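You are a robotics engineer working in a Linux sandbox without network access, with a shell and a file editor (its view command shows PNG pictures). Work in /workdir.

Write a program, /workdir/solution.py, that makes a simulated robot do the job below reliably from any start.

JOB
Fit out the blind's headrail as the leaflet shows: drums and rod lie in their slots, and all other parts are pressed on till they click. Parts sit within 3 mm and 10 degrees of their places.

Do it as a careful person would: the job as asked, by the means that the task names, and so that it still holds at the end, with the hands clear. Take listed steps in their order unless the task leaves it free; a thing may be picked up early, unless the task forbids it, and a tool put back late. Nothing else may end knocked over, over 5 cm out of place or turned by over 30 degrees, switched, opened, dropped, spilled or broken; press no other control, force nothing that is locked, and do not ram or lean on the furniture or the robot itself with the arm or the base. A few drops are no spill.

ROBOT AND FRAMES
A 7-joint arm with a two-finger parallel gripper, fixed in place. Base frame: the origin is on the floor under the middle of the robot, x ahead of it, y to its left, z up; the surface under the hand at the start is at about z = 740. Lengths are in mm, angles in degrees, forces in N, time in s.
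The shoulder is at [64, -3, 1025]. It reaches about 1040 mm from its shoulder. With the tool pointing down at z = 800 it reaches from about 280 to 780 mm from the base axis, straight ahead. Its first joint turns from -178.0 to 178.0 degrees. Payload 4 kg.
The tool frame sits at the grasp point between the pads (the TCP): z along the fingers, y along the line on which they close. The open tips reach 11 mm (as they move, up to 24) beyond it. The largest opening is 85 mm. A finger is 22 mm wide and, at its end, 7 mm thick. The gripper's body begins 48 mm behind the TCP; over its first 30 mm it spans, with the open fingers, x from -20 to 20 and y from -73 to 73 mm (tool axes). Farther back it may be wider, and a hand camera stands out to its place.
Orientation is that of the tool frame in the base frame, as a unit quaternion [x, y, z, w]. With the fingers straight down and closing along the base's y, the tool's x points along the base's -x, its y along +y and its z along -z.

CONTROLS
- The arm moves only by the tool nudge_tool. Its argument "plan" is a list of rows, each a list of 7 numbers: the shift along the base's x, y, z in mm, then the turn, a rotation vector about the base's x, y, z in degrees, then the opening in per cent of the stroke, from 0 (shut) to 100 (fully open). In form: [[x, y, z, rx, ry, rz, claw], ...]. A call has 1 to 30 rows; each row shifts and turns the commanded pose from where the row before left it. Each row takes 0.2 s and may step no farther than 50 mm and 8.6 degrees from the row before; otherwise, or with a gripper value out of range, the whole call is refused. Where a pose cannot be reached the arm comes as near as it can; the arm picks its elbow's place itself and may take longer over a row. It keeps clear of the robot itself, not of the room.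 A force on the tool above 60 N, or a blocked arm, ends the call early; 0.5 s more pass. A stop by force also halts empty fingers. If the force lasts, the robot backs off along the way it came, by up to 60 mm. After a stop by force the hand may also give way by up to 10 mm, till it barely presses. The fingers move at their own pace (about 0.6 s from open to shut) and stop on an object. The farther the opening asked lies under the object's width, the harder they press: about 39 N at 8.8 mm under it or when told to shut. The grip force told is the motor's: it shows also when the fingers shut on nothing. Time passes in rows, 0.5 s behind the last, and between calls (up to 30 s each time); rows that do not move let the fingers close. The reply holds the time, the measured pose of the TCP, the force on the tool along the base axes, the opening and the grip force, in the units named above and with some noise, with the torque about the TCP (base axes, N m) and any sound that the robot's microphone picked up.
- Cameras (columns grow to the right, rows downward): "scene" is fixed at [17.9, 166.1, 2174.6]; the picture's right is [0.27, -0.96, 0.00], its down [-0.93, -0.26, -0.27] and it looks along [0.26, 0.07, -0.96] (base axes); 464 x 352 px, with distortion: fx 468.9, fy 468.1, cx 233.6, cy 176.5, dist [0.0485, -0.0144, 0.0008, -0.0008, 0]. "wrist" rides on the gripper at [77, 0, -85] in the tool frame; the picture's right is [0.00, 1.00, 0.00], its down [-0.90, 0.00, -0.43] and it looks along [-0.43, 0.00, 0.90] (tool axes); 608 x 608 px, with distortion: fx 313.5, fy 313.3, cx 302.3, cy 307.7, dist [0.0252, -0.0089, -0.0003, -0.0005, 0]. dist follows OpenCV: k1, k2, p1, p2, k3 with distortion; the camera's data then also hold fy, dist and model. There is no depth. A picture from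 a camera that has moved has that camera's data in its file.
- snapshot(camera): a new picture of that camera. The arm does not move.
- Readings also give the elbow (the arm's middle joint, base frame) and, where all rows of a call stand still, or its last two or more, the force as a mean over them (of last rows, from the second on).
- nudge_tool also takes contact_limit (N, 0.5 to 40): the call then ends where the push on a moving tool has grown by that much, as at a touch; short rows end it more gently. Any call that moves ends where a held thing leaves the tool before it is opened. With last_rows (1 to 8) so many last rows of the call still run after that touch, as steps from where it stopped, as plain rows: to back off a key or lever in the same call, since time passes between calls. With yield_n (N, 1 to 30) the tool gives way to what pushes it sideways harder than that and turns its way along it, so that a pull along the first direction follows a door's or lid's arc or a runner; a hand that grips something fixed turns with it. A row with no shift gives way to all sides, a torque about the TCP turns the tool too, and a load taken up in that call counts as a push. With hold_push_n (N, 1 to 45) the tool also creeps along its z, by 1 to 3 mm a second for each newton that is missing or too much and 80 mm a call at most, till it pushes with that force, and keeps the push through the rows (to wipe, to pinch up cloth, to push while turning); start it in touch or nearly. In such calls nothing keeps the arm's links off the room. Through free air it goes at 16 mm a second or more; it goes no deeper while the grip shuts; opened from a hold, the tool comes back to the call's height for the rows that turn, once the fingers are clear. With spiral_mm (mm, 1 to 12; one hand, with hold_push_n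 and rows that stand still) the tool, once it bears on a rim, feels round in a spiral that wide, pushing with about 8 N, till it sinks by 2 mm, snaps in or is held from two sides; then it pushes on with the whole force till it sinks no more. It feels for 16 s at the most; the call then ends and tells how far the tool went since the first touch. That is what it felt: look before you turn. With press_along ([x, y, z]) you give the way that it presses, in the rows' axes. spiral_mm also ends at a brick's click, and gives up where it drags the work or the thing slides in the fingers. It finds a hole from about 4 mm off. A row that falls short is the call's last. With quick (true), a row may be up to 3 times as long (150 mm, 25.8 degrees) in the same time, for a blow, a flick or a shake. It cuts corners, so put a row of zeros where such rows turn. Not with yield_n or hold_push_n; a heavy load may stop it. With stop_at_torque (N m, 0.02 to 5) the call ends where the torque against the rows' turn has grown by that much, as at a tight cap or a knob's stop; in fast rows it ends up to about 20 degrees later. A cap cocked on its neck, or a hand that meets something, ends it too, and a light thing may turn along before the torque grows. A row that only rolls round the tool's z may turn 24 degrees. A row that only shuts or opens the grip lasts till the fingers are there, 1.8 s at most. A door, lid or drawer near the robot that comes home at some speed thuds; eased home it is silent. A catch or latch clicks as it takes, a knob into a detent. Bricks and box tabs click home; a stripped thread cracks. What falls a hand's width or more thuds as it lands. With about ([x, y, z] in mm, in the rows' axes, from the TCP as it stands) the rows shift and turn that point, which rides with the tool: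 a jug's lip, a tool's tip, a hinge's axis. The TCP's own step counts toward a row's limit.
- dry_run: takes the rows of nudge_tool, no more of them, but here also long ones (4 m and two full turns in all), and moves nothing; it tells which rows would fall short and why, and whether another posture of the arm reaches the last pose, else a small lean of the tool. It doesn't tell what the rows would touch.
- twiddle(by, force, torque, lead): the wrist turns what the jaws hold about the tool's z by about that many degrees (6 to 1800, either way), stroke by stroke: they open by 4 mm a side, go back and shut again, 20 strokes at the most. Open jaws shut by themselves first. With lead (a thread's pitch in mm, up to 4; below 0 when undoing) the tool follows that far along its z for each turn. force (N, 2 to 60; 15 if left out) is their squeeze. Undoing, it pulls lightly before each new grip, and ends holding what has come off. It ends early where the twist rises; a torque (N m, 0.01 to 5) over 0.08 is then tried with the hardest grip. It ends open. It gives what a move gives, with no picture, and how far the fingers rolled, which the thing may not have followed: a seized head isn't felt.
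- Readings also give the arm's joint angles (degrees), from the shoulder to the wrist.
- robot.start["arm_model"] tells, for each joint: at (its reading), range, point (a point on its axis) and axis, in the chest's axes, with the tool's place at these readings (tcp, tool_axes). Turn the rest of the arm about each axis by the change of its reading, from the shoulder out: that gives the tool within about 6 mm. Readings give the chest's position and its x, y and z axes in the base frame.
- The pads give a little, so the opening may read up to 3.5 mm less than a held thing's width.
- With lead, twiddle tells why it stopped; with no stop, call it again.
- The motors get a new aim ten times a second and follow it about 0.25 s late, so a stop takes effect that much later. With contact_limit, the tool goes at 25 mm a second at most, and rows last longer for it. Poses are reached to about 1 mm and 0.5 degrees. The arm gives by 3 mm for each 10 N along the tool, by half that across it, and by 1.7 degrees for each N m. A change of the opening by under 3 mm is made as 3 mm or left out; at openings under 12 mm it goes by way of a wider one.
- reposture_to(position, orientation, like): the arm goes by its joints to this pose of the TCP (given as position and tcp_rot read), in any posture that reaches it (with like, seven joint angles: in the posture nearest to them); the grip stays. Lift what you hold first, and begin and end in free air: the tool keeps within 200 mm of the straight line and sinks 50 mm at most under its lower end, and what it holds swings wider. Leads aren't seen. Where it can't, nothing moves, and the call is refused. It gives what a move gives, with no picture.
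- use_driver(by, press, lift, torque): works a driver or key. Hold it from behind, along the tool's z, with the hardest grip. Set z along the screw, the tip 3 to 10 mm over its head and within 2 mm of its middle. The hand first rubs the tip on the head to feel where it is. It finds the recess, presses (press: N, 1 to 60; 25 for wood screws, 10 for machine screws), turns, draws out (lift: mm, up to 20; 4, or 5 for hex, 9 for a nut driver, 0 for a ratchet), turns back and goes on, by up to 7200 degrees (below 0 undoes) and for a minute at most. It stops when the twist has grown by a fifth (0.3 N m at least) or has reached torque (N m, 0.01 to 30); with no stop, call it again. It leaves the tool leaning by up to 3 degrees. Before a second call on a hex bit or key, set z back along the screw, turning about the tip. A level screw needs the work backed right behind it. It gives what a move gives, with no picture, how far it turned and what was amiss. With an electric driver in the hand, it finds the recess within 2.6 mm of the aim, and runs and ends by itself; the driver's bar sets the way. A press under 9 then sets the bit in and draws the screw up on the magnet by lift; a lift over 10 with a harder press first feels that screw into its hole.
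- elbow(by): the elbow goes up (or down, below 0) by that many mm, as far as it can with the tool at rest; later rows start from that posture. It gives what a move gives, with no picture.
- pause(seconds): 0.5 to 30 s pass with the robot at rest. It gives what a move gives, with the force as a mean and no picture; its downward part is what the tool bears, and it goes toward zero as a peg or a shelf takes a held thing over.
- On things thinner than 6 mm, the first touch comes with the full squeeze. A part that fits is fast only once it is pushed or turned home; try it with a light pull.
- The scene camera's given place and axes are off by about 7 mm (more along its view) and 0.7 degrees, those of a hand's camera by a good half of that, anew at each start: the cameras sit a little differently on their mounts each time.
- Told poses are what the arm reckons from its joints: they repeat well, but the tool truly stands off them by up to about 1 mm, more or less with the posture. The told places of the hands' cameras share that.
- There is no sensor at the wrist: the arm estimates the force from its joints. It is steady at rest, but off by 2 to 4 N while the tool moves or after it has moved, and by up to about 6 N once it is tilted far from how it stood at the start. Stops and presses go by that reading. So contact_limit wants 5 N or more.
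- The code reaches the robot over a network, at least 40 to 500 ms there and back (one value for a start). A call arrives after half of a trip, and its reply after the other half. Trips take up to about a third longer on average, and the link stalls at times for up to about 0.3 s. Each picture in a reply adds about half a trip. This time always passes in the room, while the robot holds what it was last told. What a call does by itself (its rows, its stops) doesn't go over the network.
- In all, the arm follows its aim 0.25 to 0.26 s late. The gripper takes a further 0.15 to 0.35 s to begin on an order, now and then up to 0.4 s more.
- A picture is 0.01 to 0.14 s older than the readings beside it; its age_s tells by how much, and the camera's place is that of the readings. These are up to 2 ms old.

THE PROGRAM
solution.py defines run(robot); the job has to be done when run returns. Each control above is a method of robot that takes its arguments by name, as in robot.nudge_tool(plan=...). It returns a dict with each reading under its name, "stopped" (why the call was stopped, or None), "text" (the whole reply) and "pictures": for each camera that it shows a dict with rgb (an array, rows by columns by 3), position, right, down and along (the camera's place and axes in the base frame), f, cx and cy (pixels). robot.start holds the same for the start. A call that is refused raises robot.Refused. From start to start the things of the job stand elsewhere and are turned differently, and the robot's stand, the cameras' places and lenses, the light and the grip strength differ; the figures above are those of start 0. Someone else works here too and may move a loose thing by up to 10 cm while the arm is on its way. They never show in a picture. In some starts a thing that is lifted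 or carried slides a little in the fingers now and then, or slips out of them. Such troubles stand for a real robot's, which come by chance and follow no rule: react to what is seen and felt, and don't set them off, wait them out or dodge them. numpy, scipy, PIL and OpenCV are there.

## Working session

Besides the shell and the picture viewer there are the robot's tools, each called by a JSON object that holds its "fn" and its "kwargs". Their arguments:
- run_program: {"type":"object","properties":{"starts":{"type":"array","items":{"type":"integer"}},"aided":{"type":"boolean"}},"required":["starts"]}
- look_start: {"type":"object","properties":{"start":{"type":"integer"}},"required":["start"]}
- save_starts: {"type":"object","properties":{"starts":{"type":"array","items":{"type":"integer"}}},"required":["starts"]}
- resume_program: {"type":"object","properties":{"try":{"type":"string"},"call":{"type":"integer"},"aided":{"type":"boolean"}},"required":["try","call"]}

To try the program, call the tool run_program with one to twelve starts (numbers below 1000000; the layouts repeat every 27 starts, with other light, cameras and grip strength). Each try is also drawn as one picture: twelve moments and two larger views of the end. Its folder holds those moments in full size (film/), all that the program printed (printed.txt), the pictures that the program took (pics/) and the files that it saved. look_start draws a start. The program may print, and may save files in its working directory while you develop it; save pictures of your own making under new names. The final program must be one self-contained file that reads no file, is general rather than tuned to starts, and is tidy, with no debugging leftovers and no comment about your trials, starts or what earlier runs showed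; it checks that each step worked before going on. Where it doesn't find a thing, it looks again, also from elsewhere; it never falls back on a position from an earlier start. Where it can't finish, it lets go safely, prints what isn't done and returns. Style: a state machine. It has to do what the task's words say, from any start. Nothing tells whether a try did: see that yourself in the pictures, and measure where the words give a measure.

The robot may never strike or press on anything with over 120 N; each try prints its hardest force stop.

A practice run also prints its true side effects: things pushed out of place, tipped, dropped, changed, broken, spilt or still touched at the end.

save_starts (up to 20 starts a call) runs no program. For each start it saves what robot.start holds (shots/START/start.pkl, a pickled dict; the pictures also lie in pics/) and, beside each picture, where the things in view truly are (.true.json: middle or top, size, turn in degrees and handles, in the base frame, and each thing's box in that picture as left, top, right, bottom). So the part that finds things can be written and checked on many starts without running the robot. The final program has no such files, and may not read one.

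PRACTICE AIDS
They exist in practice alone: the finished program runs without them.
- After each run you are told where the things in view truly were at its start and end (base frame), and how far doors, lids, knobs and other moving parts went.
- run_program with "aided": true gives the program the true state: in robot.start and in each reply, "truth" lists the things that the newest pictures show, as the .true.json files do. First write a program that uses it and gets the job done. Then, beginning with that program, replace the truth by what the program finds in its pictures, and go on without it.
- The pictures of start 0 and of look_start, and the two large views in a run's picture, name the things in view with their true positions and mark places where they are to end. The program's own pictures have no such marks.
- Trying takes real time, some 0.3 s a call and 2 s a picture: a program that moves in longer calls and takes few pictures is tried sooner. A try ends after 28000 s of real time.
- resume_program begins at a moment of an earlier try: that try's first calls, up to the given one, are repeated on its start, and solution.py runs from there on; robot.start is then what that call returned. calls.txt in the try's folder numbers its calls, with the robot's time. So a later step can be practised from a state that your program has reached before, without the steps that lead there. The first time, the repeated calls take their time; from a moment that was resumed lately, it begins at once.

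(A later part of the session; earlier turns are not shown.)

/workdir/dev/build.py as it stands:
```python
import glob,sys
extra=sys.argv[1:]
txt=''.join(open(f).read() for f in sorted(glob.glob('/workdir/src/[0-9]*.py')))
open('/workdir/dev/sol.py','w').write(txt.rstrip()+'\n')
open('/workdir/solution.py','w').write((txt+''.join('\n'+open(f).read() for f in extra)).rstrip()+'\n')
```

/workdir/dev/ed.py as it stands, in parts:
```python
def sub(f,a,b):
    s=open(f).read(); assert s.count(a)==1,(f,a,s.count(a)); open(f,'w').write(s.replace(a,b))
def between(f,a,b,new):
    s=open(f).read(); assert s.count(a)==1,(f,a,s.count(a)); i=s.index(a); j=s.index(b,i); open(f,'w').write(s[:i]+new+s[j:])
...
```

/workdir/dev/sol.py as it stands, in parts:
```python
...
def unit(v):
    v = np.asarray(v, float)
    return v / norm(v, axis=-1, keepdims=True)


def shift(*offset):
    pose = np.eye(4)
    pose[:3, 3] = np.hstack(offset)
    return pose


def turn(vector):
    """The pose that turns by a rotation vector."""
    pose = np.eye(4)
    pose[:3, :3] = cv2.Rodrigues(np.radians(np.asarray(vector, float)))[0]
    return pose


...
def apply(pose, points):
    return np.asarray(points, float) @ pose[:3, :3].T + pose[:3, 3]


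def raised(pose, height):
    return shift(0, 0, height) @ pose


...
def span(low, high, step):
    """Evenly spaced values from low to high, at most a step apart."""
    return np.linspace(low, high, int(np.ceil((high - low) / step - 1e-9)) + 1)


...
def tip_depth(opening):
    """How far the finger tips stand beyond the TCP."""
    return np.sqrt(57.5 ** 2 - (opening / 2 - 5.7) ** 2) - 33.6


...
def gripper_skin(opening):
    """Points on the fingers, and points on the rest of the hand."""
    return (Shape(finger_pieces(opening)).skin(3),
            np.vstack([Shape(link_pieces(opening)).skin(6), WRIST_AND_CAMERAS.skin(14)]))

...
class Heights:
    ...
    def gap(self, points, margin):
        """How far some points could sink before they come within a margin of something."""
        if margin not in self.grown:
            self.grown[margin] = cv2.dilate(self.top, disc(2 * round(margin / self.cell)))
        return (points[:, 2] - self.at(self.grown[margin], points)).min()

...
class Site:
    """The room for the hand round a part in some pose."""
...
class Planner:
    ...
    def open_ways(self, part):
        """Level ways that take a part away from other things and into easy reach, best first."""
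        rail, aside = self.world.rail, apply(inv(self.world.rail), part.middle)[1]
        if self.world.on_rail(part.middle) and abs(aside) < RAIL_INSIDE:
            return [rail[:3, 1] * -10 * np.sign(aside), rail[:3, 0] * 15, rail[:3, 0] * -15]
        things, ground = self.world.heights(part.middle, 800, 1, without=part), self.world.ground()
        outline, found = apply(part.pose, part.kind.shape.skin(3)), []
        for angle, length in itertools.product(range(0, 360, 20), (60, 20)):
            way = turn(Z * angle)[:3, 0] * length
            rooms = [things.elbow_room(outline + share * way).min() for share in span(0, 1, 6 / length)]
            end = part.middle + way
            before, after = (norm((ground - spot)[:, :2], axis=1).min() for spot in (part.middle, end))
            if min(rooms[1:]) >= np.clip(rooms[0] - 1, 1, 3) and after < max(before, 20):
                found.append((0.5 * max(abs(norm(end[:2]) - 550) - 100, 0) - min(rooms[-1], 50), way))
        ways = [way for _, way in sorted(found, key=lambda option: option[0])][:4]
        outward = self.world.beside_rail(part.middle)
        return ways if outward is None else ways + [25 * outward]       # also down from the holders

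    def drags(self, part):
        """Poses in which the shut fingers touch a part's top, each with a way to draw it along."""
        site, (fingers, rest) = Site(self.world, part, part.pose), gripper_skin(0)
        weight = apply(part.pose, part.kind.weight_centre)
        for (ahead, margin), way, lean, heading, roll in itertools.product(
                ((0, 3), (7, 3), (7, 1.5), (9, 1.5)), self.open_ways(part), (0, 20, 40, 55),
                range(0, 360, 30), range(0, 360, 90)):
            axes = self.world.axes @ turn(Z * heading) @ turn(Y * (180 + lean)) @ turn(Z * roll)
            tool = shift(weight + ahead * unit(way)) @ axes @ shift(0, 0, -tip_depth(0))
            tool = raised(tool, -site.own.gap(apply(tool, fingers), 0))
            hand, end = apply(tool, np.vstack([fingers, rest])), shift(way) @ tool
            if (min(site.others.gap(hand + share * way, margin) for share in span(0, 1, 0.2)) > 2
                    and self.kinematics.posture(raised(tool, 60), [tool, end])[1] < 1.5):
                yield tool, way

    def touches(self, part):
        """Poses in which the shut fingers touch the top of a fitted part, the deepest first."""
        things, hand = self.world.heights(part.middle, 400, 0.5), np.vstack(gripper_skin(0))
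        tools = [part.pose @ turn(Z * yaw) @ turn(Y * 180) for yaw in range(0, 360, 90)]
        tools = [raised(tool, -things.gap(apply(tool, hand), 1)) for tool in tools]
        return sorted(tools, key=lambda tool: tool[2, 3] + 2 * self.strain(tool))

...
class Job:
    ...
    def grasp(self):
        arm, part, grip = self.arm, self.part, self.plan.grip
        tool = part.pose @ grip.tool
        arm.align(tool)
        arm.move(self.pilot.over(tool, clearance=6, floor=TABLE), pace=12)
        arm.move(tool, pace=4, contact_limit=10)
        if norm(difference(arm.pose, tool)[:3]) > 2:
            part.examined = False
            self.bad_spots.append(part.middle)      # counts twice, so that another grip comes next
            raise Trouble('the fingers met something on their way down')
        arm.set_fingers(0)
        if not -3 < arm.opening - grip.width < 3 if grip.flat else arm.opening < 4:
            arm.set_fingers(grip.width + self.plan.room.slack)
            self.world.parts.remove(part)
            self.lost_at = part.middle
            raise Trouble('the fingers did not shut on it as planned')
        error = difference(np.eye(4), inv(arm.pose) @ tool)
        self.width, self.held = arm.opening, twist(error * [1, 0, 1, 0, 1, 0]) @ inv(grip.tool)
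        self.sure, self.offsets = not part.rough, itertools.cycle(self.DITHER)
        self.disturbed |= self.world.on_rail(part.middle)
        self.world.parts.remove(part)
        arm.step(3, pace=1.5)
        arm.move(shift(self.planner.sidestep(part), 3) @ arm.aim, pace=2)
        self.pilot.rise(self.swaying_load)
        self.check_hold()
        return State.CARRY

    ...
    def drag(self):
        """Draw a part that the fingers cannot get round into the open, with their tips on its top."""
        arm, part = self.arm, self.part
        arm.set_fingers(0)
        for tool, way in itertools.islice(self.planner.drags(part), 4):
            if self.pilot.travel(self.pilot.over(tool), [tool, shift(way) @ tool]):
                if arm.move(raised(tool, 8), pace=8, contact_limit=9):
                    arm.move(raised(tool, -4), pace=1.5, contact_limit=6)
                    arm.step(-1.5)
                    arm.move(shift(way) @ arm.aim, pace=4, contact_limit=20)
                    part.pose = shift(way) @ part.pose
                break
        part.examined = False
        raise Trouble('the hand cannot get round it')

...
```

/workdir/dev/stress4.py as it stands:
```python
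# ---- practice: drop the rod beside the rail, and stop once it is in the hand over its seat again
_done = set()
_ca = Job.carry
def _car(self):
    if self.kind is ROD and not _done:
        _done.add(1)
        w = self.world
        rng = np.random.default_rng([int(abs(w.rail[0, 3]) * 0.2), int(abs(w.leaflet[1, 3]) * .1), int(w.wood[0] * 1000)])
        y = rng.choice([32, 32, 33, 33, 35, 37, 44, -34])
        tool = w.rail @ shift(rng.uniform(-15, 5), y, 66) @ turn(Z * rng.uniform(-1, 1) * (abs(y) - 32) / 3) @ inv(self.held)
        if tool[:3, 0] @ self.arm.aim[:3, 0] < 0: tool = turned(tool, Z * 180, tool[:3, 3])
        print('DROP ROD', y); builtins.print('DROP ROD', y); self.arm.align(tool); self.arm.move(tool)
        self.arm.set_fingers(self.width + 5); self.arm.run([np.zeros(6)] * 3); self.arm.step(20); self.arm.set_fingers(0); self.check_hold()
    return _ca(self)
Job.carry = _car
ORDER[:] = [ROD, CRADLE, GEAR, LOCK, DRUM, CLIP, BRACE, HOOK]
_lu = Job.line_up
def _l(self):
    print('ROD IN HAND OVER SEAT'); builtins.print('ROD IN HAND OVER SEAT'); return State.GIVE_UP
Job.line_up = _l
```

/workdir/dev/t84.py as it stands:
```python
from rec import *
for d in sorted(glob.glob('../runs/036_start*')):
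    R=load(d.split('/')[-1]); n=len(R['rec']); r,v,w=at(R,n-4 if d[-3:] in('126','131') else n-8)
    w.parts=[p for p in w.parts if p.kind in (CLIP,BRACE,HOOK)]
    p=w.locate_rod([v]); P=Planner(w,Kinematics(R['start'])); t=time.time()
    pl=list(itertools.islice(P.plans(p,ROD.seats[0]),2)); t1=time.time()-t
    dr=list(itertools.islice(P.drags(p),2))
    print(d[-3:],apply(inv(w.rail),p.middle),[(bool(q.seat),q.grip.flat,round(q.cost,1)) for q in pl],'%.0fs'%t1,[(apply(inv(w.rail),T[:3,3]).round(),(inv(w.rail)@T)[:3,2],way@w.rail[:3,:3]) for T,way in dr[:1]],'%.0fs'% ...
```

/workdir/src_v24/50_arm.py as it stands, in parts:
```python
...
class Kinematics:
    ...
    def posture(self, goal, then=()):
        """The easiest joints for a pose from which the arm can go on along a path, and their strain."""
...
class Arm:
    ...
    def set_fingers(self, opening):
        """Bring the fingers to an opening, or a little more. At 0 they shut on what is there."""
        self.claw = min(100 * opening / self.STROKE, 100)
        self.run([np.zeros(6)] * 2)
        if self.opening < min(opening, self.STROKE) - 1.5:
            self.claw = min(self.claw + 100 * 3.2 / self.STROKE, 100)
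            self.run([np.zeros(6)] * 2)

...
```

```bash
cd /workdir/dev && export OMP_NUM_THREADS=1 && python3 - <<'E'
from ed import *
between(L,"    def drags(self, part):","    def touches(self, part):",'''    def drags(self, part):
        """Poses and openings in which a finger touches a part's top, each with a way to draw it
        along. Open fingers can straddle the rail, and so get close to its wall."""
        site, weight = Site(self.world, part, part.pose), apply(part.pose, part.kind.weight_centre)
        for lean, (opening, aside, ahead, margin), way, heading, roll in itertools.product(
                (0, 20, 40, 55), ((0, 0, 0, 3), (84, 45.4, 2.5, 1.5), (0, 0, 7, 3)), self.open_ways(part),
                range(0, 360, 30), range(0, 360, 90)):
            fingers, rest = gripper_skin(opening)
            axes = self.world.axes @ turn(Z * heading) @ turn(Y * (180 + lean)) @ turn(Z * roll)
            tool = shift(weight + ahead * unit(way)) @ axes @ shift(0, aside, -tip_depth(opening))
            tool = raised(tool, -site.own.gap(apply(tool, fingers), 0))
            hand, end = apply(tool, np.vstack([fingers, rest])), shift(way) @ tool
            if (min(site.others.gap(hand + share * way, margin) for share in span(0, 1, 0.2)) > 2
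                    and self.kinematics.posture(raised(tool, 60), [tool, end])[1] < 1.5):
                yield tool, opening, way

''')
sub(L,"ways + [25 * outward] ","ways + [20 * outward] ")
sub(J,"""        arm.set_fingers(0)
        for tool, way in itertools.islice(self.planner.drags(part), 4):
""","""        for tool, opening, way in itertools.islice(self.planner.drags(part), 4):
            arm.set_fingers(opening)
""")
sub(J,"into the open, with their tips on its top.","into the open, with a tip on its top.")
E
sed -i 's/for T,way in dr\[:1\]/for T,o,way in dr[:1]/; s/way@w.rail\[:3,:3\])/way@w.rail[:3,:3],o)/' t84.py
cd .. && python3 dev/build.py && cd dev && time python3 t84.py; cat ../src/50_arm.py | sed -n 85,184p; cat ../src/55_pilot.py
```

```text
112 [-5.74 79.77  3.01] [(True, True, np.float64(13.2)), (True, True, np.float64(13.2))] 4s [(array([-6., 80., 30.]), array([ 0.,  0., -1.]), array([19.69, -3.49, -0.  ]), 0)] 5s
113 [-2.28 52.61 17.95] [] 6s [(array([-2., 53., 45.]), array([ 0.,  0., -1.]), array([ 0., 20., -0.]), 0)] 7s
116 [-13.9   33.71  28.95] [] 8s [(array([-14.,  -9.,  43.]), array([ 0., -0., -1.]), array([ 0., 20., -0.]), 84)] 9s
117 [-7.81 38.79 28.95] [] 8s [(array([38., 41., 43.]), array([ 0.,  0., -1.]), array([-0., 20.,  0.]), 84)] 9s
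122 [-5.72 33.48 28.95] [] 9s [(array([-6., -9., 43.]), array([ 0.,  0., -1.]), array([-0., 20.,  0.]), 84)] 10s
126 [-15.52 -42.64  35.3 ] [] 11s [(array([ 30., -45.,  61.]), array([ 0., -0., -1.]), array([  0., -20.,  -0.]), 84)] 12s
131 [-35.03 -35.26  28.96] [] 7s [(array([-35.,   1.,  57.]), array([ 0.  ,  0.34, -0.94]), array([ -0., -20.,  -0.]), 84)] 9s
                        best = min(best, (joints, self.follow(joints, then)[1]), key=lambda option: option[1])
                if best[1] < 0.3 + 0.01 * abs(roll):
                    break
        return best


def straight_paths(start, end):
    """Poses along the straight line between two, turning the short way round and the long way."""
    line = [pose[:3, 1] * [1, 1, 0] for pose in (start, end)]
    short = np.degrees(np.arctan2(np.cross(*line)[2], np.dot(*line)))
    for yaw in (short, short - 360 * np.sign(short)):
        way = difference(start, moved(end, np.r_[0, 0, 0, -yaw * Z]))
        count = int(max(norm(way[:3]) / 60, (abs(yaw) + norm(way[3:])) / 15)) + 1
        yield [moved(moved(start, share * way), np.r_[0, 0, 0, share * yaw * Z])
               for share in np.arange(1, count + 1) / count]


class Arm:
    """The robot's controls, and what its last reply told."""

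    STROKE = 85.2

    def __init__(self, robot):
        self.robot, self.kinematics = robot, Kinematics(robot.start)
        self.claw = 100.0
        self.clicks = 0             # those heard, less the pops of parts that came off again
        self.note(robot.start)
        self.aim = self.pose        # the commanded pose, from which the rows count
        self.mount = Mount(self.pose, robot.start['pictures']['wrist'])

    def note(self, reply):
        self.pose = shift(reply['position'])
        self.pose[:3, :3] = Rotation.from_quat(reply['tcp_rot']).as_matrix()
        self.joints, self.opening = np.array(reply['joint angles']), reply['opening']
        self.force = np.array(reply.get('mean force', reply['force']))
        self.stopped = reply['stopped']
        heard = reply['text'].partition('heard:')[2].partition('\n')[0]
        self.clicks += heard.count('snap') + heard.count('click') - heard.count('pop')

    def run(self, steps, **options):
        """Run rows of shifts and turns. Tells whether they ran to their end."""
        for first in range(0, len(steps), 30):
            rows = [[float(value) for value in (*step, self.claw)] for step in steps[first:first + 30]]
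            self.note(self.robot.nudge_tool(plan=rows, **options))
            for step in steps[first:first + 30]:
                self.aim = moved(self.aim, np.asarray(step, float))
            if self.stopped:
                self.aim = self.pose
                return False
        return True

    def move(self, *path, pace=30, rest=0, **options):
        """Go straight from pose to pose, by at most pace mm a row. The commanded pose creeps away
        from the sum of the rows, the more the longer they are, so the readings correct it."""
        steps = []
        for start, goal in zip((self.aim, *path), path):
            way = difference(start, goal)
            count = int(max(norm(way[:3]) / pace, norm(way[3:]) / 6)) + 1
            steps += [way / count] * count
        finished = self.run(steps + [np.zeros(6)] * rest, **options)
        trust = min(0.3 + norm(np.sum(np.abs(steps), 0) * [1, 1, 0.2, 5, 5, 5]) / 200, 1)
        self.aim = moved(self.aim, trust * difference(self.aim, self.pose))
        return finished

    def step(self, height, **options):
        """Go straight up, or down."""
        return self.move(raised(self.aim, height), **options)

    def align(self, goal):
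        """Go straight over a pose, at the present height."""
        return self.move(raised(goal, self.aim[2, 3] - goal[2, 3]), rest=1)

    def set_fingers(self, opening):
        """Bring the fingers to an opening, or a little more. At 0 they shut on what is there."""
        self.claw = min(100 * opening / self.STROKE, 100)
        self.run([np.zeros(6)] * 2)
        if self.opening < min(opening, self.STROKE) - 1.5:
            self.claw = min(self.claw + 100 * 3.2 / self.STROKE, 100)
            self.run([np.zeros(6)] * 2)

    def swing(self, joints, goal=None, halvings=3):
        """Go to a posture by the joints, in two halves if the whole way is refused. Tells whether
        the arm got there."""
        goal = self.kinematics.forward(joints)[0] if goal is None else goal
        try:
            self.note(self.robot.reposture_to(
                position=goal[:3, 3].tolist(), like=joints.tolist(),
                orientation=Rotation.from_matrix(goal[:3, :3]).as_quat().tolist()))
        except self.robot.Refused:
            return (halvings > 0 and self.swing((self.joints + joints) / 2, None, halvings - 1)
                    and self.swing(joints, goal, halvings - 1))
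        arrived = norm(difference(self.pose, goal)) < 6
        self.aim = goal if arrived and not self.stopped else self.pose
        return arrived

    def look(self):
        """A new view from the hand. Its camera also tells the tool's pose more finely."""
        view = View(self.robot.snapshot(camera='wrist')['pictures']['wrist'], self.mount, self.opening)
        self.pose = view.tool
        return view

class Pilot:
    """Takes the hand, and what it holds, through free air."""

    FLOOR = TABLE + 50          # a part that has been moved unseen could stand this high
    NOTHING = np.empty((0, 3))
    TURNS, LEANS = (0, 40, -40, 90, -90), (0, 15, -15, 30, -30, 45)     # of the hand for a view, best first

    def __init__(self, arm, world):
        self.arm, self.world, self.kinematics = arm, world, arm.kinematics

    def clear(self, heights, joints, load, pose=None):
        """Whether the forearm, the hand and its load keep off everything in a posture."""
        tool, points, _ = self.kinematics.forward(joints)
        hand = np.vstack([*gripper_skin(round(self.arm.opening)), load])
        forearm = np.linspace(points[3], points[5], 8)[:, None] + grid(*[(-45, 0, 45)] * 2, [-55])
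        return heights.gap(np.vstack([apply(tool if pose is None else pose, hand), *forearm]), 8) > 12

    def legs(self, heights, start, end, load):
        """The postures at which a clear way by the joints is cut into nearly straight legs."""
        path = np.linspace(start, end, int(abs(end - start).max() / 3) + 2)
        if not all(self.clear(heights, joints, load) for joints in path[1:]):
            return None
        places = np.array([self.kinematics.forward(joints)[0][:3, 3] for joints in path])
        stops, first = [], 0
        for last in range(2, len(path)):
            bow = places[first:last + 1] - np.linspace(places[first], places[last], last - first + 1)
            if norm(bow, axis=1).max() > 90 or bow[:, 2].min() < -25:
                first = last - 1
                stops.append(path[first])
        return stops + [end]

    def route(self, heights, end, load):
        """The postures on a clear way, for which the shoulder draws the hand up if need be."""
        start, lift = self.arm.joints, np.array([0, -1, 0, 0, 0, 0.5, 0])
        if not self.clear(heights, end, load):
            return None
        for first, last in ((0, 0), (8, 0), (0, 8), (8, 8), (18, 18), (30, 30), (45, 45)):
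            corners = [start] + [start + first * lift] * (first > 0) + [end + last * lift] * (last > 0) + [end]
            stops = []
            for a, b in zip(corners, corners[1:]):
                legs = self.legs(heights, a, b, load) if b[1] > self.kinematics.limits[1, 0] else None
                if legs is None:
                    break
                stops += legs
            else:
                return stops
        return None

    def direct(self, heights, goal, then, load):
        """A path straight to a pose, raised where it has to be, if the arm's posture allows it.
        With a load an awkward posture will do, since a swing would take that high and wide."""
        hand, awkward = np.vstack([*gripper_skin(round(self.arm.opening)), load]), None
        for path in straight_paths(self.arm.aim, goal):
            lifts = [0] + [max(24 - heights.gap(apply(pose, hand), 30), 0) for pose in path[:-1]] + [0]
            lifts = np.max([lifts, lifts[1:] + [0], [0] + lifts[:-1]], axis=0)
            path = [raised(pose, lift) for pose, lift in zip([self.arm.aim, *path], lifts)] + [goal]
            postures, strain = self.kinematics.follow(self.arm.joints, [*path, *then])
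            if strain < 3 and lifts.max() < 120 and all(
                    self.clear(heights, joints, load, pose) for joints, pose in zip(postures[1:], path[1:])):
                if strain < 1.6:
                    return path
                awkward = awkward or path
        return awkward if len(load) else None

    def travel(self, goal, then=(), load=NOTHING):
        """Go to a pose, in a posture that suits the path to follow. Tells whether the arm got there."""
        arm, heights = self.arm, self.world.heights(np.zeros(3), 2400, 4, floor=self.FLOOR)
        path = self.direct(heights, goal, then, load)
        if path and (not arm.move(*path) or norm(difference(arm.pose, goal)) < 6):
            return not arm.stopped
        joints, _ = self.kinematics.posture(goal, then)
        stops = self.route(heights, joints, load) if joints is not None else None
        return stops is not None and all(map(arm.swing, stops[:-1])) and arm.swing(joints, goal)

    def over(self, tool, load=NOTHING, clearance=24, floor=FLOOR):
        """The pose straight above another in which the hand and its load are clear of everything."""
        points = apply(tool, np.vstack([*gripper_skin(round(self.arm.opening)), load]))
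        gap = self.world.heights(tool[:3, 3], 800, 3, floor=floor).gap(points, 12)
        return raised(tool, max(clearance - gap, 0))

    def rise(self, load=NOTHING):
        """Go straight up into free air."""
        return self.arm.move(self.over(self.arm.aim, load), pace=12)

    def viewpoints(self, target, distance, turns=TURNS, leans=LEANS, way=None):
        """Tool poses from which the hand camera has a target clear of the fingers, easiest first.
        The fingers lean along a way, by default away from the robot."""
        way = unit((target - self.kinematics.shoulder) * [1, 1, 0]) if way is None else way
        eye = self.arm.mount.pose[:3, 3]
        options = [(15 * leans.index(lean) + 4 * turns.index(yaw), lean, yaw) for lean in leans for yaw in turns]
        for _, lean, yaw in sorted(options, key=lambda option: option[0]):
            pose = turn(np.cross(way, Z) * lean) @ turn(Z * yaw) @ frame(np.zeros(3), -Z, way)
            pose = shift(target - apply(pose, eye + distance * unit([-0.14, 0, 1]))) @ pose
            if self.kinematics.posture(pose)[1] < 1.5:
                yield pose

    def look_at(self, target, distance, **ways):
        """A view of a target from about this far, or from farther where that is blocked."""
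        for farther in (0, 60, 140):
            for pose in self.viewpoints(target, distance + farther, **ways):
                if self.travel(pose):
                    return self.arm.look()
        return None

real	1m7.428s
user	1m8.021s
sys	0m0.885s
```

```bash
cd /workdir && python3 dev/build.py dev/harness.py dev/stress4.py
```

```text
(no output)
```

{"fn": "run_program", "kwargs": {"starts": [116,117,131,113,133], "aided": true}}

```text
start 116: the program ran to its end; ended at 325 s after 139 calls; force stops 0; side effects: none; picture: runs/038_start116/film.png
truly, at the start (base frame, mm): ladder drum middle [603.0, 37.0, 753.0], turned -26.0 degrees; ladder drum middle [544.0, -22.0, 753.0], turned -62.0 degrees; ladder drum middle [663.0, 201.0, 753.0], turned -51.0 degrees; tilt rod middle [553.0, 369.0, 759.0], turned -45.0 degrees; drum cradle middle [478.0, 209.0, 755.0], turned 135.0 degrees; drum cradle middle [406.0, 589.0, 755.0], turned 151.0 degrees; drum cradle middle [454.0, 123.0, 755.0], turned 169.0 degrees; tilt gear middle [176.0, 636.0, 755.0], turned -10.0 degrees; cord lock middle [826.0, 271.0, 756.0], turned 69.0 degrees; drum clip middle [25.0, 484.0, 752.0], turned -111.0 degrees; drum clip middle [145.0, 362.0, 752.0], turned -37.0 degrees; drum clip middle [108.0, 496.0, 752.0], turned -21.0 degrees; end brace middle [275.0, 400.0, 747.0], turned -11.0 degrees; end brace middle [225.0, 233.0, 747.0], turned -42.0 degrees; valance hook middle [722.0, 34.0, 750.0], turned 122.0 degrees; valance hook middle [839.0, 35.0, 750.0], turned -174.0 degrees
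truly, at the end (base frame, mm): ladder drum middle [603.0, 37.0, 753.0], turned -26.0 degrees; ladder drum middle [544.0, -22.0, 753.0], turned -62.0 degrees; ladder drum middle [683.0, 226.0, 754.0], turned 45.0 degrees; tilt rod middle [553.0, 369.0, 764.0], turned -45.0 degrees; drum cradle middle [478.0, 209.0, 755.0], turned 135.0 degrees; drum cradle middle [406.0, 589.0, 755.0], turned 151.0 degrees; drum cradle middle [454.0, 123.0, 755.0], turned 169.0 degrees; tilt gear middle [176.0, 636.0, 755.0], turned -10.0 degrees; cord lock middle [826.0, 271.0, 756.0], turned 69.0 degrees; drum clip middle [145.0, 362.0, 752.0], turned -37.0 degrees; end brace middle [275.0, 400.0, 747.0], turned -11.0 degrees; end brace middle [225.0, 233.0, 747.0], turned -42.0 degrees; valance hook middle [722.0, 34.0, 750.0], turned 122.0 degrees; valance hook middle [839.0, 35.0, 750.0], turned -174.0 degrees; valance hook middle [464.0, 39.0, 750.0], turned 174.0 degrees; leaflet middle [661.0, 480.0, 873.0], turned -48.0 degrees
DROP ROD 32
ROD IN HAND OVER SEAT
left 17 troubles 6 cpu 89 MB 457

start 117: the program ran to its end; ended at 266 s after 102 calls; force stops 0; side effects: none; picture: runs/038_start117/film.png
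truly, at the start (base frame, mm): ladder drum middle [518.0, 122.0, 753.0], turned -125.0 degrees; ladder drum middle [391.0, 142.0, 753.0], turned 168.0 degrees; ladder drum middle [468.0, 199.0, 753.0], turned -165.0 degrees; tilt rod middle [553.0, 369.0, 759.0], turned -45.0 degrees; drum cradle middle [288.0, 257.0, 755.0], turned 141.0 degrees; drum cradle middle [162.0, 339.0, 755.0], turned 123.0 degrees; drum cradle middle [202.0, 479.0, 755.0], turned -91.0 degrees; tilt gear middle [340.0, 536.0, 755.0], turned 112.0 degrees; cord lock middle [450.0, 54.0, 756.0], turned 147.0 degrees; drum clip middle [207.0, 649.0, 752.0], turned -61.0 degrees; drum clip middle [349.0, 237.0, 752.0], turned -168.0 degrees; drum clip middle [521.0, 663.0, 752.0], turned 101.0 degrees; end brace middle [113.0, 449.0, 747.0], turned 55.0 degrees; end brace middle [234.0, 316.0, 747.0], turned -148.0 degrees; valance hook middle [410.0, 259.0, 750.0], turned -86.0 degrees; valance hook middle [890.0, 90.0, 750.0], turned -48.0 degrees
truly, at the end (base frame, mm): ladder drum middle [518.0, 122.0, 753.0], turned -125.0 degrees; ladder drum middle [391.0, 142.0, 753.0], turned 168.0 degrees; ladder drum middle [468.0, 199.0, 753.0], turned -165.0 degrees; tilt rod middle [554.0, 370.0, 759.0], turned -45.0 degrees; drum cradle middle [288.0, 257.0, 755.0], turned 141.0 degrees; drum cradle middle [162.0, 339.0, 755.0], turned 123.0 degrees; drum cradle middle [202.0, 479.0, 755.0], turned -91.0 degrees; tilt gear middle [340.0, 536.0, 755.0], turned 112.0 degrees; cord lock middle [450.0, 54.0, 756.0], turned 147.0 degrees; drum clip middle [207.0, 649.0, 752.0], turned -61.0 degrees; drum clip middle [349.0, 237.0, 752.0], turned -168.0 degrees; drum clip middle [521.0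, 663.0, 752.0], turned 101.0 degrees; end brace middle [113.0, 449.0, 747.0], turned 55.0 degrees; end brace middle [234.0, 316.0, 747.0], turned -148.0 degrees; valance hook middle [410.0, 259.0, 750.0], turned -86.0 degrees; valance hook middle [890.0, 90.0, 750.0], turned -48.0 degrees
DROP ROD 32
ROD IN HAND OVER SEAT
left 17 troubles 3 cpu 77 MB 457

start 131: the program ran to its end; ended at 224 s after 91 calls; force stops 0; side effects: none; picture: runs/038_start131/film.png
truly, at the start (base frame, mm): ladder drum middle [290.0, -78.0, 753.0], turned -6.0 degrees; ladder drum middle [552.0, -60.0, 753.0], turned 152.0 degrees; ladder drum middle [378.0, -244.0, 753.0], turned -39.0 degrees; tilt rod middle [602.0, -130.0, 759.0], turned -90.0 degrees; drum cradle middle [413.0, -91.0, 755.0], turned 120.0 degrees; drum cradle middle [444.0, 123.0, 755.0], turned -179.0 degrees; drum cradle middle [572.0, 239.0, 755.0], turned -13.0 degrees; tilt gear middle [364.0, 100.0, 755.0], turned -179.0 degrees; cord lock middle [373.0, -325.0, 756.0], turned 142.0 degrees; drum clip middle [702.0, 103.0, 752.0], turned 151.0 degrees; drum clip middle [737.0, 186.0, 752.0], turned 163.0 degrees; drum clip middle [608.0, 134.0, 752.0], turned -91.0 degrees; end brace middle [493.0, 238.0, 747.0], turned -46.0 degrees; end brace middle [318.0, 222.0, 747.0], turned 155.0 degrees; valance hook middle [428.0, -533.0, 750.0], turned 110.0 degrees; valance hook middle [457.0, -450.0, 750.0], turned -173.0 degrees
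truly, at the end (base frame, mm): ladder drum middle [290.0, -78.0, 753.0], turned -6.0 degrees; ladder drum middle [559.0, -60.0, 753.0], turned 153.0 degrees; ladder drum middle [378.0, -244.0, 753.0], turned -39.0 degrees; tilt rod middle [602.0, -130.0, 759.0], turned -90.0 degrees; drum cradle middle [413.0, -91.0, 755.0], turned 120.0 degrees; drum cradle middle [444.0, 123.0, 755.0], turned -179.0 degrees; drum cradle middle [572.0, 239.0, 755.0], turned -13.0 degrees; tilt gear middle [364.0, 100.0, 755.0], turned -179.0 degrees; cord lock middle [373.0, -325.0, 756.0], turned 142.0 degrees; drum clip middle [608.0, 134.0, 752.0], turned -91.0 degrees; end brace middle [493.0, 238.0, 747.0], turned -46.0 degrees; end brace middle [318.0, 222.0, 747.0], turned 155.0 degrees; valance hook middle [428.0, -533.0, 750.0], turned 110.0 degrees; valance hook middle [457.0, -450.0, 750.0], turned -173.0 degrees; valance hook middle [543.0, -422.0, 750.0], turned 46.0 degrees; leaflet middle [822.0, -224.0, 873.0], turned -93.0 degrees
DROP ROD 37
ROD IN HAND OVER SEAT
left 17 troubles 2 cpu 65 MB 457

start 113: the program ran to its end; ended at 328 s after 94 calls; force stops 0; side effects: none; picture: runs/038_start113/film.png
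truly, at the start (base frame, mm): ladder drum middle [369.0, 25.0, 753.0], turned 87.0 degrees; ladder drum middle [333.0, -128.0, 753.0], turned 153.0 degrees; ladder drum middle [442.0, 42.0, 753.0], turned 169.0 degrees; tilt rod middle [602.0, 220.0, 759.0], turned -90.0 degrees; drum cradle middle [375.0, 432.0, 755.0], turned 166.0 degrees; drum cradle middle [423.0, 252.0, 755.0], turned 5.0 degrees; drum cradle middle [518.0, 642.0, 755.0], turned 80.0 degrees; tilt gear middle [542.0, 518.0, 755.0], turned -159.0 degrees; cord lock middle [572.0, -130.0, 756.0], turned -147.0 degrees; drum clip middle [298.0, 388.0, 752.0], turned -142.0 degrees; drum clip middle [759.0, 527.0, 752.0], turned -62.0 degrees; drum clip middle [420.0, 526.0, 752.0], turned -49.0 degrees; end brace middle [346.0, 148.0, 747.0], turned -44.0 degrees; end brace middle [404.0, -71.0, 747.0], turned -76.0 degrees; valance hook middle [528.0, -225.0, 750.0], turned 40.0 degrees
truly, at the end (base frame, mm): ladder drum middle [369.0, 25.0, 753.0], turned 87.0 degrees; ladder drum middle [333.0, -128.0, 753.0], turned 153.0 degrees; ladder drum middle [442.0, 42.0, 753.0], turned 169.0 degrees; tilt rod middle [459.0, 233.0, 769.0], turned -90.0 degrees; drum cradle middle [375.0, 432.0, 755.0], turned 166.0 degrees; drum cradle middle [423.0, 252.0, 755.0], turned 5.0 degrees; drum cradle middle [518.0, 642.0, 755.0], turned 80.0 degrees; tilt gear middle [542.0, 518.0, 755.0], turned -159.0 degrees; drum clip middle [298.0, 388.0, 752.0], turned -142.0 degrees; drum clip middle [759.0, 527.0, 752.0], turned -62.0 degrees; drum clip middle [420.0, 526.0, 752.0], turned -49.0 degrees; end brace middle [346.0, 148.0, 747.0], turned -44.0 degrees; end brace middle [404.0, -71.0, 747.0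], turned -76.0 degrees; leaflet middle [828.0, 217.0, 873.0], turned -80.0 degrees
DROP ROD -34
left 17 troubles 14 cpu 159 MB 457

start 133: the program ran to its end; ended at 292 s after 118 calls; force stops 0; side effects: none; picture: runs/038_start133/film.png
truly, at the start (base frame, mm): ladder drum middle [365.0, -432.0, 753.0], turned 70.0 degrees; ladder drum middle [562.0, -468.0, 753.0], turned -33.0 degrees; ladder drum middle [545.0, -341.0, 753.0], turned 26.0 degrees; tilt rod middle [602.0, -80.0, 759.0], turned -90.0 degrees; drum cradle middle [655.0, 249.0, 755.0], turned 141.0 degrees; drum cradle middle [600.0, 367.0, 755.0], turned 114.0 degrees; drum cradle middle [299.0, 13.0, 755.0], turned 20.0 degrees; tilt gear middle [543.0, 242.0, 755.0], turned -126.0 degrees; cord lock middle [643.0, -563.0, 756.0], turned 72.0 degrees; drum clip middle [430.0, 232.0, 752.0], turned 96.0 degrees; drum clip middle [434.0, 145.0, 752.0], turned -33.0 degrees; end brace middle [412.0, -46.0, 747.0], turned 26.0 degrees; end brace middle [372.0, -217.0, 747.0], turned -19.0 degrees; valance hook middle [496.0, -513.0, 750.0], turned -147.0 degrees; valance hook middle [567.0, -400.0, 750.0], turned -5.0 degrees; valance hook middle [490.0, -420.0, 750.0], turned -167.0 degrees
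truly, at the end (base frame, mm): ladder drum middle [365.0, -432.0, 753.0], turned 70.0 degrees; ladder drum middle [562.0, -468.0, 753.0], turned -33.0 degrees; ladder drum middle [545.0, -341.0, 753.0], turned 26.0 degrees; tilt rod middle [602.0, -80.0, 759.0], turned -90.0 degrees; drum cradle middle [655.0, 249.0, 755.0], turned 141.0 degrees; drum cradle middle [600.0, 367.0, 755.0], turned 114.0 degrees; drum cradle middle [299.0, 13.0, 755.0], turned 20.0 degrees; tilt gear middle [543.0, 242.0, 755.0], turned -126.0 degrees; cord lock middle [643.0, -563.0, 756.0], turned 72.0 degrees; drum clip middle [316.0, 188.0, 752.0], turned 173.0 degrees; drum clip middle [430.0, 232.0, 752.0], turned 96.0 degrees; drum clip middle [434.0, 146.0, 752.0], turned -21.0 degrees; end brace middle [412.0, -46.0, 747.0], turned 26.0 degrees; end brace middle [372.0, -217.0, 747.0], turned -19.0 degrees; valance hook middle [496.0, -513.0, 750.0], turned -147.0 degrees; valance hook middle [567.0, -400.0, 750.0], turned -5.0 degrees
DROP ROD -34
ROD IN HAND OVER SEAT
left 17 troubles 3 cpu 64 MB 457
```

```bash
cd /workdir && for s in 116; do echo == $s; sed -n '/DROP ROD/,$p' runs/038_start$s/log.txt | cut -c1-150 | head -150; done; echo == 113;  sed -n '/DROP ROD/,$p' runs/038_start113/log.txt | cut -c1-150| head -50
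```

```text
== 116
DROP ROD 32
    37 [-52.3 -53.3 0.0 0.2 -0.1 0.2] c0 -> [500.5 315.3 866.0] F[0.8 1.2 -1.0] o6.1 
    38 [0.2 0.1 -38.5 -0.1 0.1 -0.2] c0 -> [501.2 315.7 827.5] F[0.7 1.6 0.1] o6.1 
    39 [0.0 0.0 0.0 0.0 0.0 0.0] c13 -> [501.1 315.7 827.7] F[0.8 1.8 0.7] o10.9 
    40 [0.0 0.0 0.0 0.0 0.0 0.0] c13 -> [501.0 315.7 827.6] F[0.9 1.8 1.0] o10.9 
    41 [0.0 0.0 20.0 0.0 0.0 0.0] c13 -> [501.3 315.2 848.5] F[-1.0 1.3 1.9] o10.9 
    42 [0.0 0.0 0.0 0.0 0.0 0.0] c0 -> [501.3 315.2 848.3] F[-1.1 1.3 2.1] o0.0 
tilt rod: it slipped out of the fingers
RECOVER t=108 tilt rod (-12.5, 0, 36.5)
    43 [0.0 0.0 0.0 0.0 0.0 0.0] c0 -> [501.3 315.2 848.3] F[-1.1 1.3 2.0] o0.0 
    44 [-10.6 -5.6 287.8 -0.1 -0.1 81.2] c0 -> [490.8 310.6 1136.0] F[0.0 1.7 0.5] o0.0 
    pic 13
    46 [-40.5 -42.1 -158.9 0.0 0.3 8.9] c0 -> [449.1 268.1 977.1] F[-0.1 1.8 -0.5] o0.0 
    pic 14
CHOOSE t=117 tilt rod (-12.5, 0, 36.5)
EXAMINE t=117 tilt rod (-12.5, 0, 36.5)
    48 [0.8 0.2 -0.0 -0.0 -0.1 -0.0] c0 -> [450.3 267.9 976.8] F[-0.7 1.0 1.1] o0.0 
    pic 15
CHOOSE t=119 tilt rod (-12.5, 0, 36.5)
APPROACH t=119 tilt rod (-12.5, 0, 36.5)
  plan seat axis [0.0 -1.0 0.0] lean 0>0 tip [0.0 0.0 -1.5] w5.9 slack 16 flat edges 0.79 path 5
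  cpu 8
DRAG t=119 tilt rod (-12.5, 0, 36.5)
    50 [0.0 0.0 0.0 0.0 0.0 0.0] c99 -> [450.2 267.9 976.9] F[-0.7 1.0 0.9] o84.0 
    51 [21.7 17.3 -145.7 0.0 -0.0 -90.0] c99 -> [471.3 285.2 831.7] F[-1.4 -0.1 0.1] o84.0 
    52 [0.7 0.4 -41.3 -0.2 0.1 -0.1] c99 -> [471.7 286.0 790.7] F[-0.4 1.8 -0.8] o84.0 
    53 [0.1 -0.1 -12.1 -0.0 -0.0 0.1] c99 -> [471.8 285.5 783.1] F[0.4 2.8 3.1] o84.0 stopped in row 8: the force on the tool changed by as much as wa
    54 [0.0 0.0 -1.5 0.0 0.0 0.0] c99 -> [472.0 285.6 782.8] F[-0.2 2.6 4.9] o84.0 
    55 [14.1 14.1 0.0 0.0 0.0 0.0] c99 -> [485.8 300.3 781.6] F[-0.7 0.9 0.2] o84.0 
tilt rod: the hand cannot get round it
RECOVER t=143 tilt rod (-12.5, 0, 36.5)
    56 [0.0 0.0 49.5 0.0 0.0 0.0] c99 -> [485.9 300.0 830.7] F[-0.7 1.6 0.5] o84.0 
CHOOSE t=145 tilt rod (-12.5, 0, 36.5)
EXAMINE t=145 tilt rod (-12.5, 0, 36.5)
    57 [-35.6 -31.5 145.9 -0.1 -0.0 90.3] c99 -> [450.5 268.8 976.2] F[-0.1 0.7 2.4] o84.0 
    pic 16
CHOOSE t=150 tilt rod (-12.5, 0, 36.5)
APPROACH t=150 tilt rod (-12.5, 0, 36.5)
  plan seat axis [0.0 -1.0 0.0] lean 0>0 tip [0.0 0.0 -1.5] w5.9 slack 16 flat edges 0.80 path 5
  cpu 6
DRAG t=150 tilt rod (-12.5, 0, 36.5)
    59 [0.0 0.0 0.0 0.0 0.0 0.0] c0 -> [450.6 268.7 976.0] F[0.1 0.7 2.4] o0.0 
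    60 [60.7 57.4 -132.3 0.2 0.4 -0.0] c0 -> [511.8 326.0 843.5] F[-2.0 0.9 2.7] o0.0 
    61 [-0.5 0.2 -51.6 0.1 -0.2 -0.1] c0 -> [511.0 326.5 791.5] F[-0.7 2.1 0.4] o0.0 
    62 [0.1 -0.1 -11.8 0.0 -0.1 -0.0] c0 -> [510.6 326.1 784.5] F[-0.2 2.8 2.4] o0.0 stopped in row 8: the force on the tool changed by as much as was
    63 [0.0 0.0 -1.5 0.0 0.0 0.0] c0 -> [510.7 326.2 784.5] F[-0.3 2.7 3.8] o0.0 
    64 [14.1 14.1 0.0 0.0 0.0 0.0] c0 -> [525.0 340.6 784.4] F[0.2 1.3 5.2] o0.0 
tilt rod: the hand cannot get round it
RECOVER t=170 tilt rod (-12.5, 0, 36.5)
    65 [0.0 0.0 53.8 0.0 0.0 0.0] c0 -> [524.9 340.1 837.2] F[-2.0 0.2 2.1] o0.0 
CHOOSE t=171 tilt rod (-12.5, 0, 36.5)
EXAMINE t=171 tilt rod (-12.5, 0, 36.5)
    66 [-74.6 -71.8 139.6 0.0 -0.1 -0.1] c0 -> [450.1 268.3 976.9] F[-0.6 0.8 0.6] o0.0 
    pic 17
CHOOSE t=174 tilt rod (-12.5, 0, 36.5)
APPROACH t=174 tilt rod (-12.5, 0, 36.5)
  plan seat axis [0.0 -1.0 0.0] lean 0>0 tip [0.0 0.0 -1.5] w5.9 slack 16 flat edges 0.87 path 5
  cpu 6
DRAG t=174 tilt rod (-12.5, 0, 36.5)
tilt rod: the hand cannot get round it
RECOVER t=174 tilt rod (-12.5, 0, 36.5)
    68 [0.0 0.0 0.0 0.0 0.0 0.0] c0 -> [450.1 268.4 976.8] F[-0.4 1.2 0.4] o0.0 
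CHOOSE t=182 tilt rod (-12.5, 0, 36.5)
EXAMINE t=182 tilt rod (-12.5, 0, 36.5)
    69 [-26.8 -1.2 75.3 13.0 -15.0 -8.4] c0 -> [423.5 267.6 1051.9] F[-1.2 -0.3 1.4] o0.0 
    pic 18
    71 [-54.7 173.8 -183.5 -14.3 14.0 18.6] c0 -> [368.1 441.2 868.4] F[-0.4 0.5 -0.2] o0.0 
    pic 19
    73 [250.3 -245.1 0.1 0.1 -0.2 -35.8] c0 -> [619.4 195.9 868.9] F[1.1 1.9 1.5] o0.0 
    pic 20
CHOOSE t=191 tilt rod (-12.5, 0, 36.5)
APPROACH t=191 tilt rod (-12.5, 0, 36.5)
    75 [0.0 0.0 0.0 0.0 0.0 0.0] c14 -> [619.2 196.3 869.1] F[1.1 1.9 1.4] o12.0 
    76 [-118.5 181.7 -31.0 -0.3 0.2 115.2] c14 -> [501.1 379.4 837.2] F[-0.3 1.4 -0.5] o12.0 
    pic 21
  plan seat axis [0.0 1.0 0.0] lean 0>0 tip [-44.0 0.0 1.5] w5.9 slack 6 flat edges 0.80 path 5
  cpu 6
GRASP t=204 tilt rod (-12.5, 0, 36.5)
    78 [-0.2 -1.8 0.0 0.0 -0.0 -0.1] c14 -> [501.6 376.5 837.5] F[-0.5 2.4 1.7] o12.0 
    79 [-0.2 0.3 -54.7 -0.0 0.0 0.0] c14 -> [501.1 377.1 782.4] F[0.1 1.6 1.3] o12.0 
    80 [-0.1 0.2 -16.3 0.0 -0.0 0.0] c14 -> [501.2 377.7 766.6] F[-0.5 2.2 0.3] o12.0 
    81 [0.0 0.0 0.0 0.0 0.0 0.0] c0 -> [501.2 377.8 766.6] F[-0.3 2.5 0.5] o6.1 
    82 [0.0 0.0 3.0 0.0 0.0 0.0] c0 -> [501.0 377.2 768.9] F[1.9 1.0 -0.8] o6.1 
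    83 [0.0 0.0 3.0 0.0 0.0 0.0] c0 -> [501.2 377.5 773.1] F[0.4 1.8 1.5] o6.1 
    84 [0.0 0.0 102.4 0.0 0.0 0.0] c0 -> [501.3 377.7 874.8] F[-0.7 1.3 1.1] o0.0 stopped in row 9: the held thing left the tool; the commanded pose i
    85 [0.0 0.0 0.0 0.0 0.0 0.0] c0 -> [501.3 377.7 874.6] F[-0.6 1.3 1.2] o0.0 
tilt rod: it slipped out of the fingers
RECOVER t=216 tilt rod (-12.5, 0, 36.5)
    86 [0.0 0.0 0.0 0.0 0.0 0.0] c0 -> [501.3 377.7 874.6] F[-0.6 1.3 1.2] o0.0 
    87 [20.1 -37.0 261.1 0.2 -0.0 -97.8] c0 -> [522.1 340.3 1134.9] F[-1.2 -0.2 0.5] o0.0 
    pic 22
CHOOSE t=222 tilt rod (-12.5, 0, 36.5)
EXAMINE t=222 tilt rod (-12.5, 0, 36.5)
    89 [-101.0 -72.3 -82.7 12.1 -16.1 0.2] c0 -> [421.2 268.0 1052.0] F[-0.7 0.0 2.3] o0.0 
    pic 23
    91 [-54.7 174.8 -183.5 -14.4 13.9 18.8] c0 -> [366.8 442.7 868.0] F[0.4 1.8 1.5] o0.0 
    pic 24
    93 [248.8 -245.7 0.5 0.0 -0.1 -36.2] c0 -> [615.2 196.2 868.5] F[0.6 1.9 0.9] o0.0 
    pic 25
CHOOSE t=232 tilt rod (-12.5, 0, 36.5)
APPROACH t=232 tilt rod (-12.5, 0, 36.5)
  plan seat axis [0.0 1.0 0.0] lean 0>0 tip [-44.0 0.0 1.5] w5.9 slack 6 flat edges 0.79 path 5
  cpu 6
DRAG t=232 tilt rod (-12.5, 0, 36.5)
    95 [0.0 0.0 0.0 0.0 0.0 0.0] c0 -> [615.0 196.7 868.4] F[0.5 1.9 0.9] o0.0 
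    96 [-85.9 151.1 -30.9 0.1 -0.1 115.4] c0 -> [528.4 347.8 836.8] F[-1.0 0.6 0.3] o0.0 
    97 [0.9 -0.5 -59.3 0.1 -0.1 -0.2] c0 -> [529.3 347.2 777.6] F[-0.3 0.5 1.1] o0.0 
    98 [0.0 0.0 -12.0 0.0 -0.0 -0.0] c0 -> [529.4 347.5 769.6] F[-1.7 0.7 2.4] o0.0 stopped in row 9: the force on the tool changed by as much as was 
    99 [0.0 0.0 -1.5 0.0 0.0 0.0] c0 -> [529.4 347.6 769.6] F[-2.4 0.1 5.1] o0.0 
    100 [15.3 -12.9 0.0 0.0 0.0 0.0] c0 -> [544.8 335.1 769.4] F[-1.8 2.3 3.8] o0.0 
tilt rod: the hand cannot get round it
RECOVER t=255 tilt rod (-12.5, 0, 36.5)
    101 [0.0 0.0 68.7 0.0 0.0 0.0] c0 -> [544.9 333.9 837.1] F[1.8 0.8 0.0] o0.0 
CHOOSE t=257 tilt rod (-12.5, 0, 36.5)
EXAMINE t=257 tilt rod (-12.5, 0, 36.5)
    102 [-111.0 -75.7 214.7 17.6 -1.5 -99.7] c0 -> [434.0 257.1 1050.2] F[0.3 1.2 0.7] o0.0 
    pic 26
    104 [-53.5 173.9 -181.7 -14.2 14.4 19.0] c0 -> [380.9 431.0 868.2] F[0.2 2.1 2.0] o0.0 
    pic 27
    106 [249.6 -245.6 0.3 0.1 -0.1 -35.5] c0 -> [630.9 185.3 868.2] F[1.0 1.9 1.8] o0.0 
    pic 28
CHOOSE t=269 tilt rod (-12.5, 0, 36.5)
APPROACH t=269 tilt rod (-12.5, 0, 36.5)
    108 [0.0 0.0 0.0 0.0 0.0 0.0] c14 -> [630.7 185.3 868.7] F[1.0 1.7 1.5] o12.0 
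    109 [-109.8 173.2 -29.3 -2.3 -9.6 -63.8] c14 -> [521.4 358.2 838.3] F[-0.8 1.1 0.9] o12.0 
    pic 29
  plan seat axis [0.0 -1.0 0.0] lean 10>10 tip [-24.4 0.0 3.4] w5.9 slack 6 flat edges 0.79 path 5
  cpu 5
GRASP t=281 tilt rod (-12.5, 0, 36.5)
    111 [-0.3 0.3 0.0 0.2 -0.1 -0.2] c14 -> [521.1 358.0 838.5] F[0.2 1.8 -1.1] o12.0 
    112 [0.0 0.1 -54.1 -0.0 0.1 0.0] c14 -> [520.9 357.8 784.5] F[1.0 2.5 0.9] o12.0 
    113 [0.1 0.2 -17.5 -0.0 0.0 0.1] c14 -> [521.9 358.2 767.1] F[0.0 1.6 0.5] o12.0 
    114 [0.0 0.0 0.0 0.0 0.0 0.0] c0 -> [521.9 358.2 767.0] F[0.1 1.6 0.5] o6.1 
    115 [0.0 0.0 3.0 0.0 0.0 0.0] c0 -> [521.3 358.0 771.0] F[-0.1 2.5 -0.4] o6.1 
    116 [0.0 0.0 3.0 0.0 0.0 0.0] c0 -> [521.8 358.3 772.9] F[-0.3 0.5 -0.2] o6.1 
    117 [0.0 0.0 101.9 0.0 0.0 0.0] c0 -> [521.4 357.9 875.5] F[-0.8 1.3 0.5] o6.1 
CARRY t=293 tilt rod (-12.5, 0, 36.5)
    118 [-72.3 -36.4 -0.5 -0.1 0.0 0.7] c0 -> [448.2 321.6 874.7] F[-1.4 1.4 0.6] o6.1 
    pic 30
  track [0.1 -0.0 -0.1 0.0 -0.0 -0.0] edges 0.74 colour -0.53
ROD IN HAND OVER SEAT
GIVE_UP t=294 tilt rod (-12.5, 0, 36.5)
Not done: tilt rod, drum cradle, drum cradle, drum cradle, tilt gear, cord lock, ladder drum, ladder drum, ladder drum, drum clip, drum clip, drum cli
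    120 [0.0 0.0 0.0 0.0 0.0 0.0] c0 -> [448.4 321.7 874.6] F[-1.5 1.4 0.6] o6.1 
CARRY t=296 tilt rod (-12.5, 0, 36.5)
    121 [85.2 66.9 0.0 0.1 -0.1 -0.2] c0 -> [534.0 388.4 874.6] F[0.9 1.8 -0.2] o6.1 
    pic 31
  track [-0.0 0.1 0.0 0.0 -0.1 -0.1] edges 0.76 colour 0.51
SET_DOWN t=297 tilt rod (-12.5, 0, 36.5)
    123 [-0.3 0.2 0.0 -0.2 -0.1 0.3] c0 -> [534.1 388.5 874.6] F[1.4 2.3 -1.7] o6.1 
== 113
DROP ROD -34
    37 [-140.7 12.7 0.0 -0.1 0.0 0.7] c0 -> [462.1 233.6 867.0] F[0.9 -0.6 -1.1] o6.0 
    38 [-0.6 0.5 -38.3 0.1 -0.1 -0.2] c0 -> [460.9 234.1 828.2] F[-0.1 0.3 -0.6] o6.0 
    39 [0.0 0.0 0.0 0.0 0.0 0.0] c13 -> [461.2 234.3 828.6] F[-0.2 0.3 0.2] o10.9 
    40 [0.0 0.0 0.0 0.0 0.0 0.0] c13 -> [461.1 234.3 828.5] F[-0.2 0.3 0.6] o10.9 
    41 [0.0 0.0 20.0 0.0 0.0 0.0] c13 -> [461.2 234.4 847.9] F[0.6 0.4 -1.4] o10.9 
    42 [0.0 0.0 0.0 0.0 0.0 0.0] c0 -> [461.1 234.4 848.1] F[0.3 1.5 -0.8] o0.0 
tilt rod: it slipped out of the fingers
RECOVER t=124 tilt rod (-12.5, 0, 36.5)
    43 [0.0 0.0 0.0 0.0 0.0 0.0] c0 -> [461.1 234.4 848.1] F[0.3 1.5 -0.8] o0.0 
    44 [-7.1 -5.5 274.9 -0.1 -0.0 -59.7] c0 -> [454.0 229.5 1123.2] F[-0.4 1.5 -0.3] o0.0 
    pic 13
CHOOSE t=129 tilt rod (-12.5, 0, 36.5)
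EXAMINE t=129 tilt rod (-12.5, 0, 36.5)
    46 [72.8 -6.9 -152.9 -0.1 0.1 144.4] c0 -> [526.8 223.3 968.5] F[0.3 1.5 1.2] o0.0 
    47 [2.5 -0.2 -5.3 -0.0 -0.0 5.0] c0 -> [529.8 223.1 964.4] F[-0.3 -1.1 0.7] o0.0 
    pic 14
CHOOSE t=140 tilt rod (-12.5, 0, 36.5)
APPROACH t=140 tilt rod (-12.5, 0, 36.5)
  plan seat axis [0.0 -1.0 0.0] lean 0>0 tip [0.0 0.0 -1.5] w5.9 slack 16 flat edges 0.89 path 5
  cpu 7
DRAG t=140 tilt rod (-12.5, 0, 36.5)
tilt rod: the hand cannot get round it
RECOVER t=140 tilt rod (-12.5, 0, 36.5)
    49 [0.0 0.0 0.0 0.0 0.0 0.0] c0 -> [529.7 223.1 964.5] F[-0.2 -1.1 0.8] o0.0 
CHOOSE t=151 tilt rod (-12.5, 0, 36.5)
EXAMINE t=151 tilt rod (-12.5, 0, 36.5)
    50 [-0.5 -0.8 0.6 0.5 0.1 -0.1] c0 -> [528.8 222.7 964.7] F[0.5 0.0 -0.2] o0.0 
    pic 15
CHOOSE t=152 tilt rod (-12.5, 0, 36.5)
APPROACH t=152 tilt rod (-12.5, 0, 36.5)
  plan seat axis [0.0 -1.0 0.0] lean 0>0 tip [0.0 0.0 -1.5] w5.9 slack 16 flat edges 0.91 path 5
  cpu 7
DRAG t=152 tilt rod (-12.5, 0, 36.5)
tilt rod: the hand cannot get round it
RECOVER t=152 tilt rod (-12.5, 0, 36.5)
    52 [0.0 0.0 0.0 0.0 0.0 0.0] c0 -> [528.9 222.7 964.6] F[0.5 0.0 -0.2] o0.0 
CHOOSE t=164 tilt rod (-12.5, 0, 36.5)
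EXAMINE t=164 tilt rod (-12.5, 0, 36.5)
    53 [0.2 -0.2 0.2 -0.2 -0.0 -0.1] c0 -> [528.9 222.5 964.9] F[0.4 -0.3 -0.1] o0.0 
    pic 16
CHOOSE t=166 tilt rod (-12.5, 0, 36.5)
APPROACH t=166 tilt rod (-12.5, 0, 36.5)
  plan seat axis [0.0 -1.0 0.0] lean 0>0 tip [0.0 0.0 -1.5] w5.9 slack 16 flat edges 0.91 path 5
  cpu 6
DRAG t=166 tilt rod (-12.5, 0, 36.5)
tilt rod: the hand cannot get round it
RECOVER t=166 tilt rod (-12.5, 0, 36.5)
    55 [0.0 0.0 0.0 0.0 0.0 0.0] c0 -> [528.8 222.5 965.0] F[0.4 -0.4 -0.2] o0.0 
CHOOSE t=177 tilt rod (-12.5, 0, 36.5)
```

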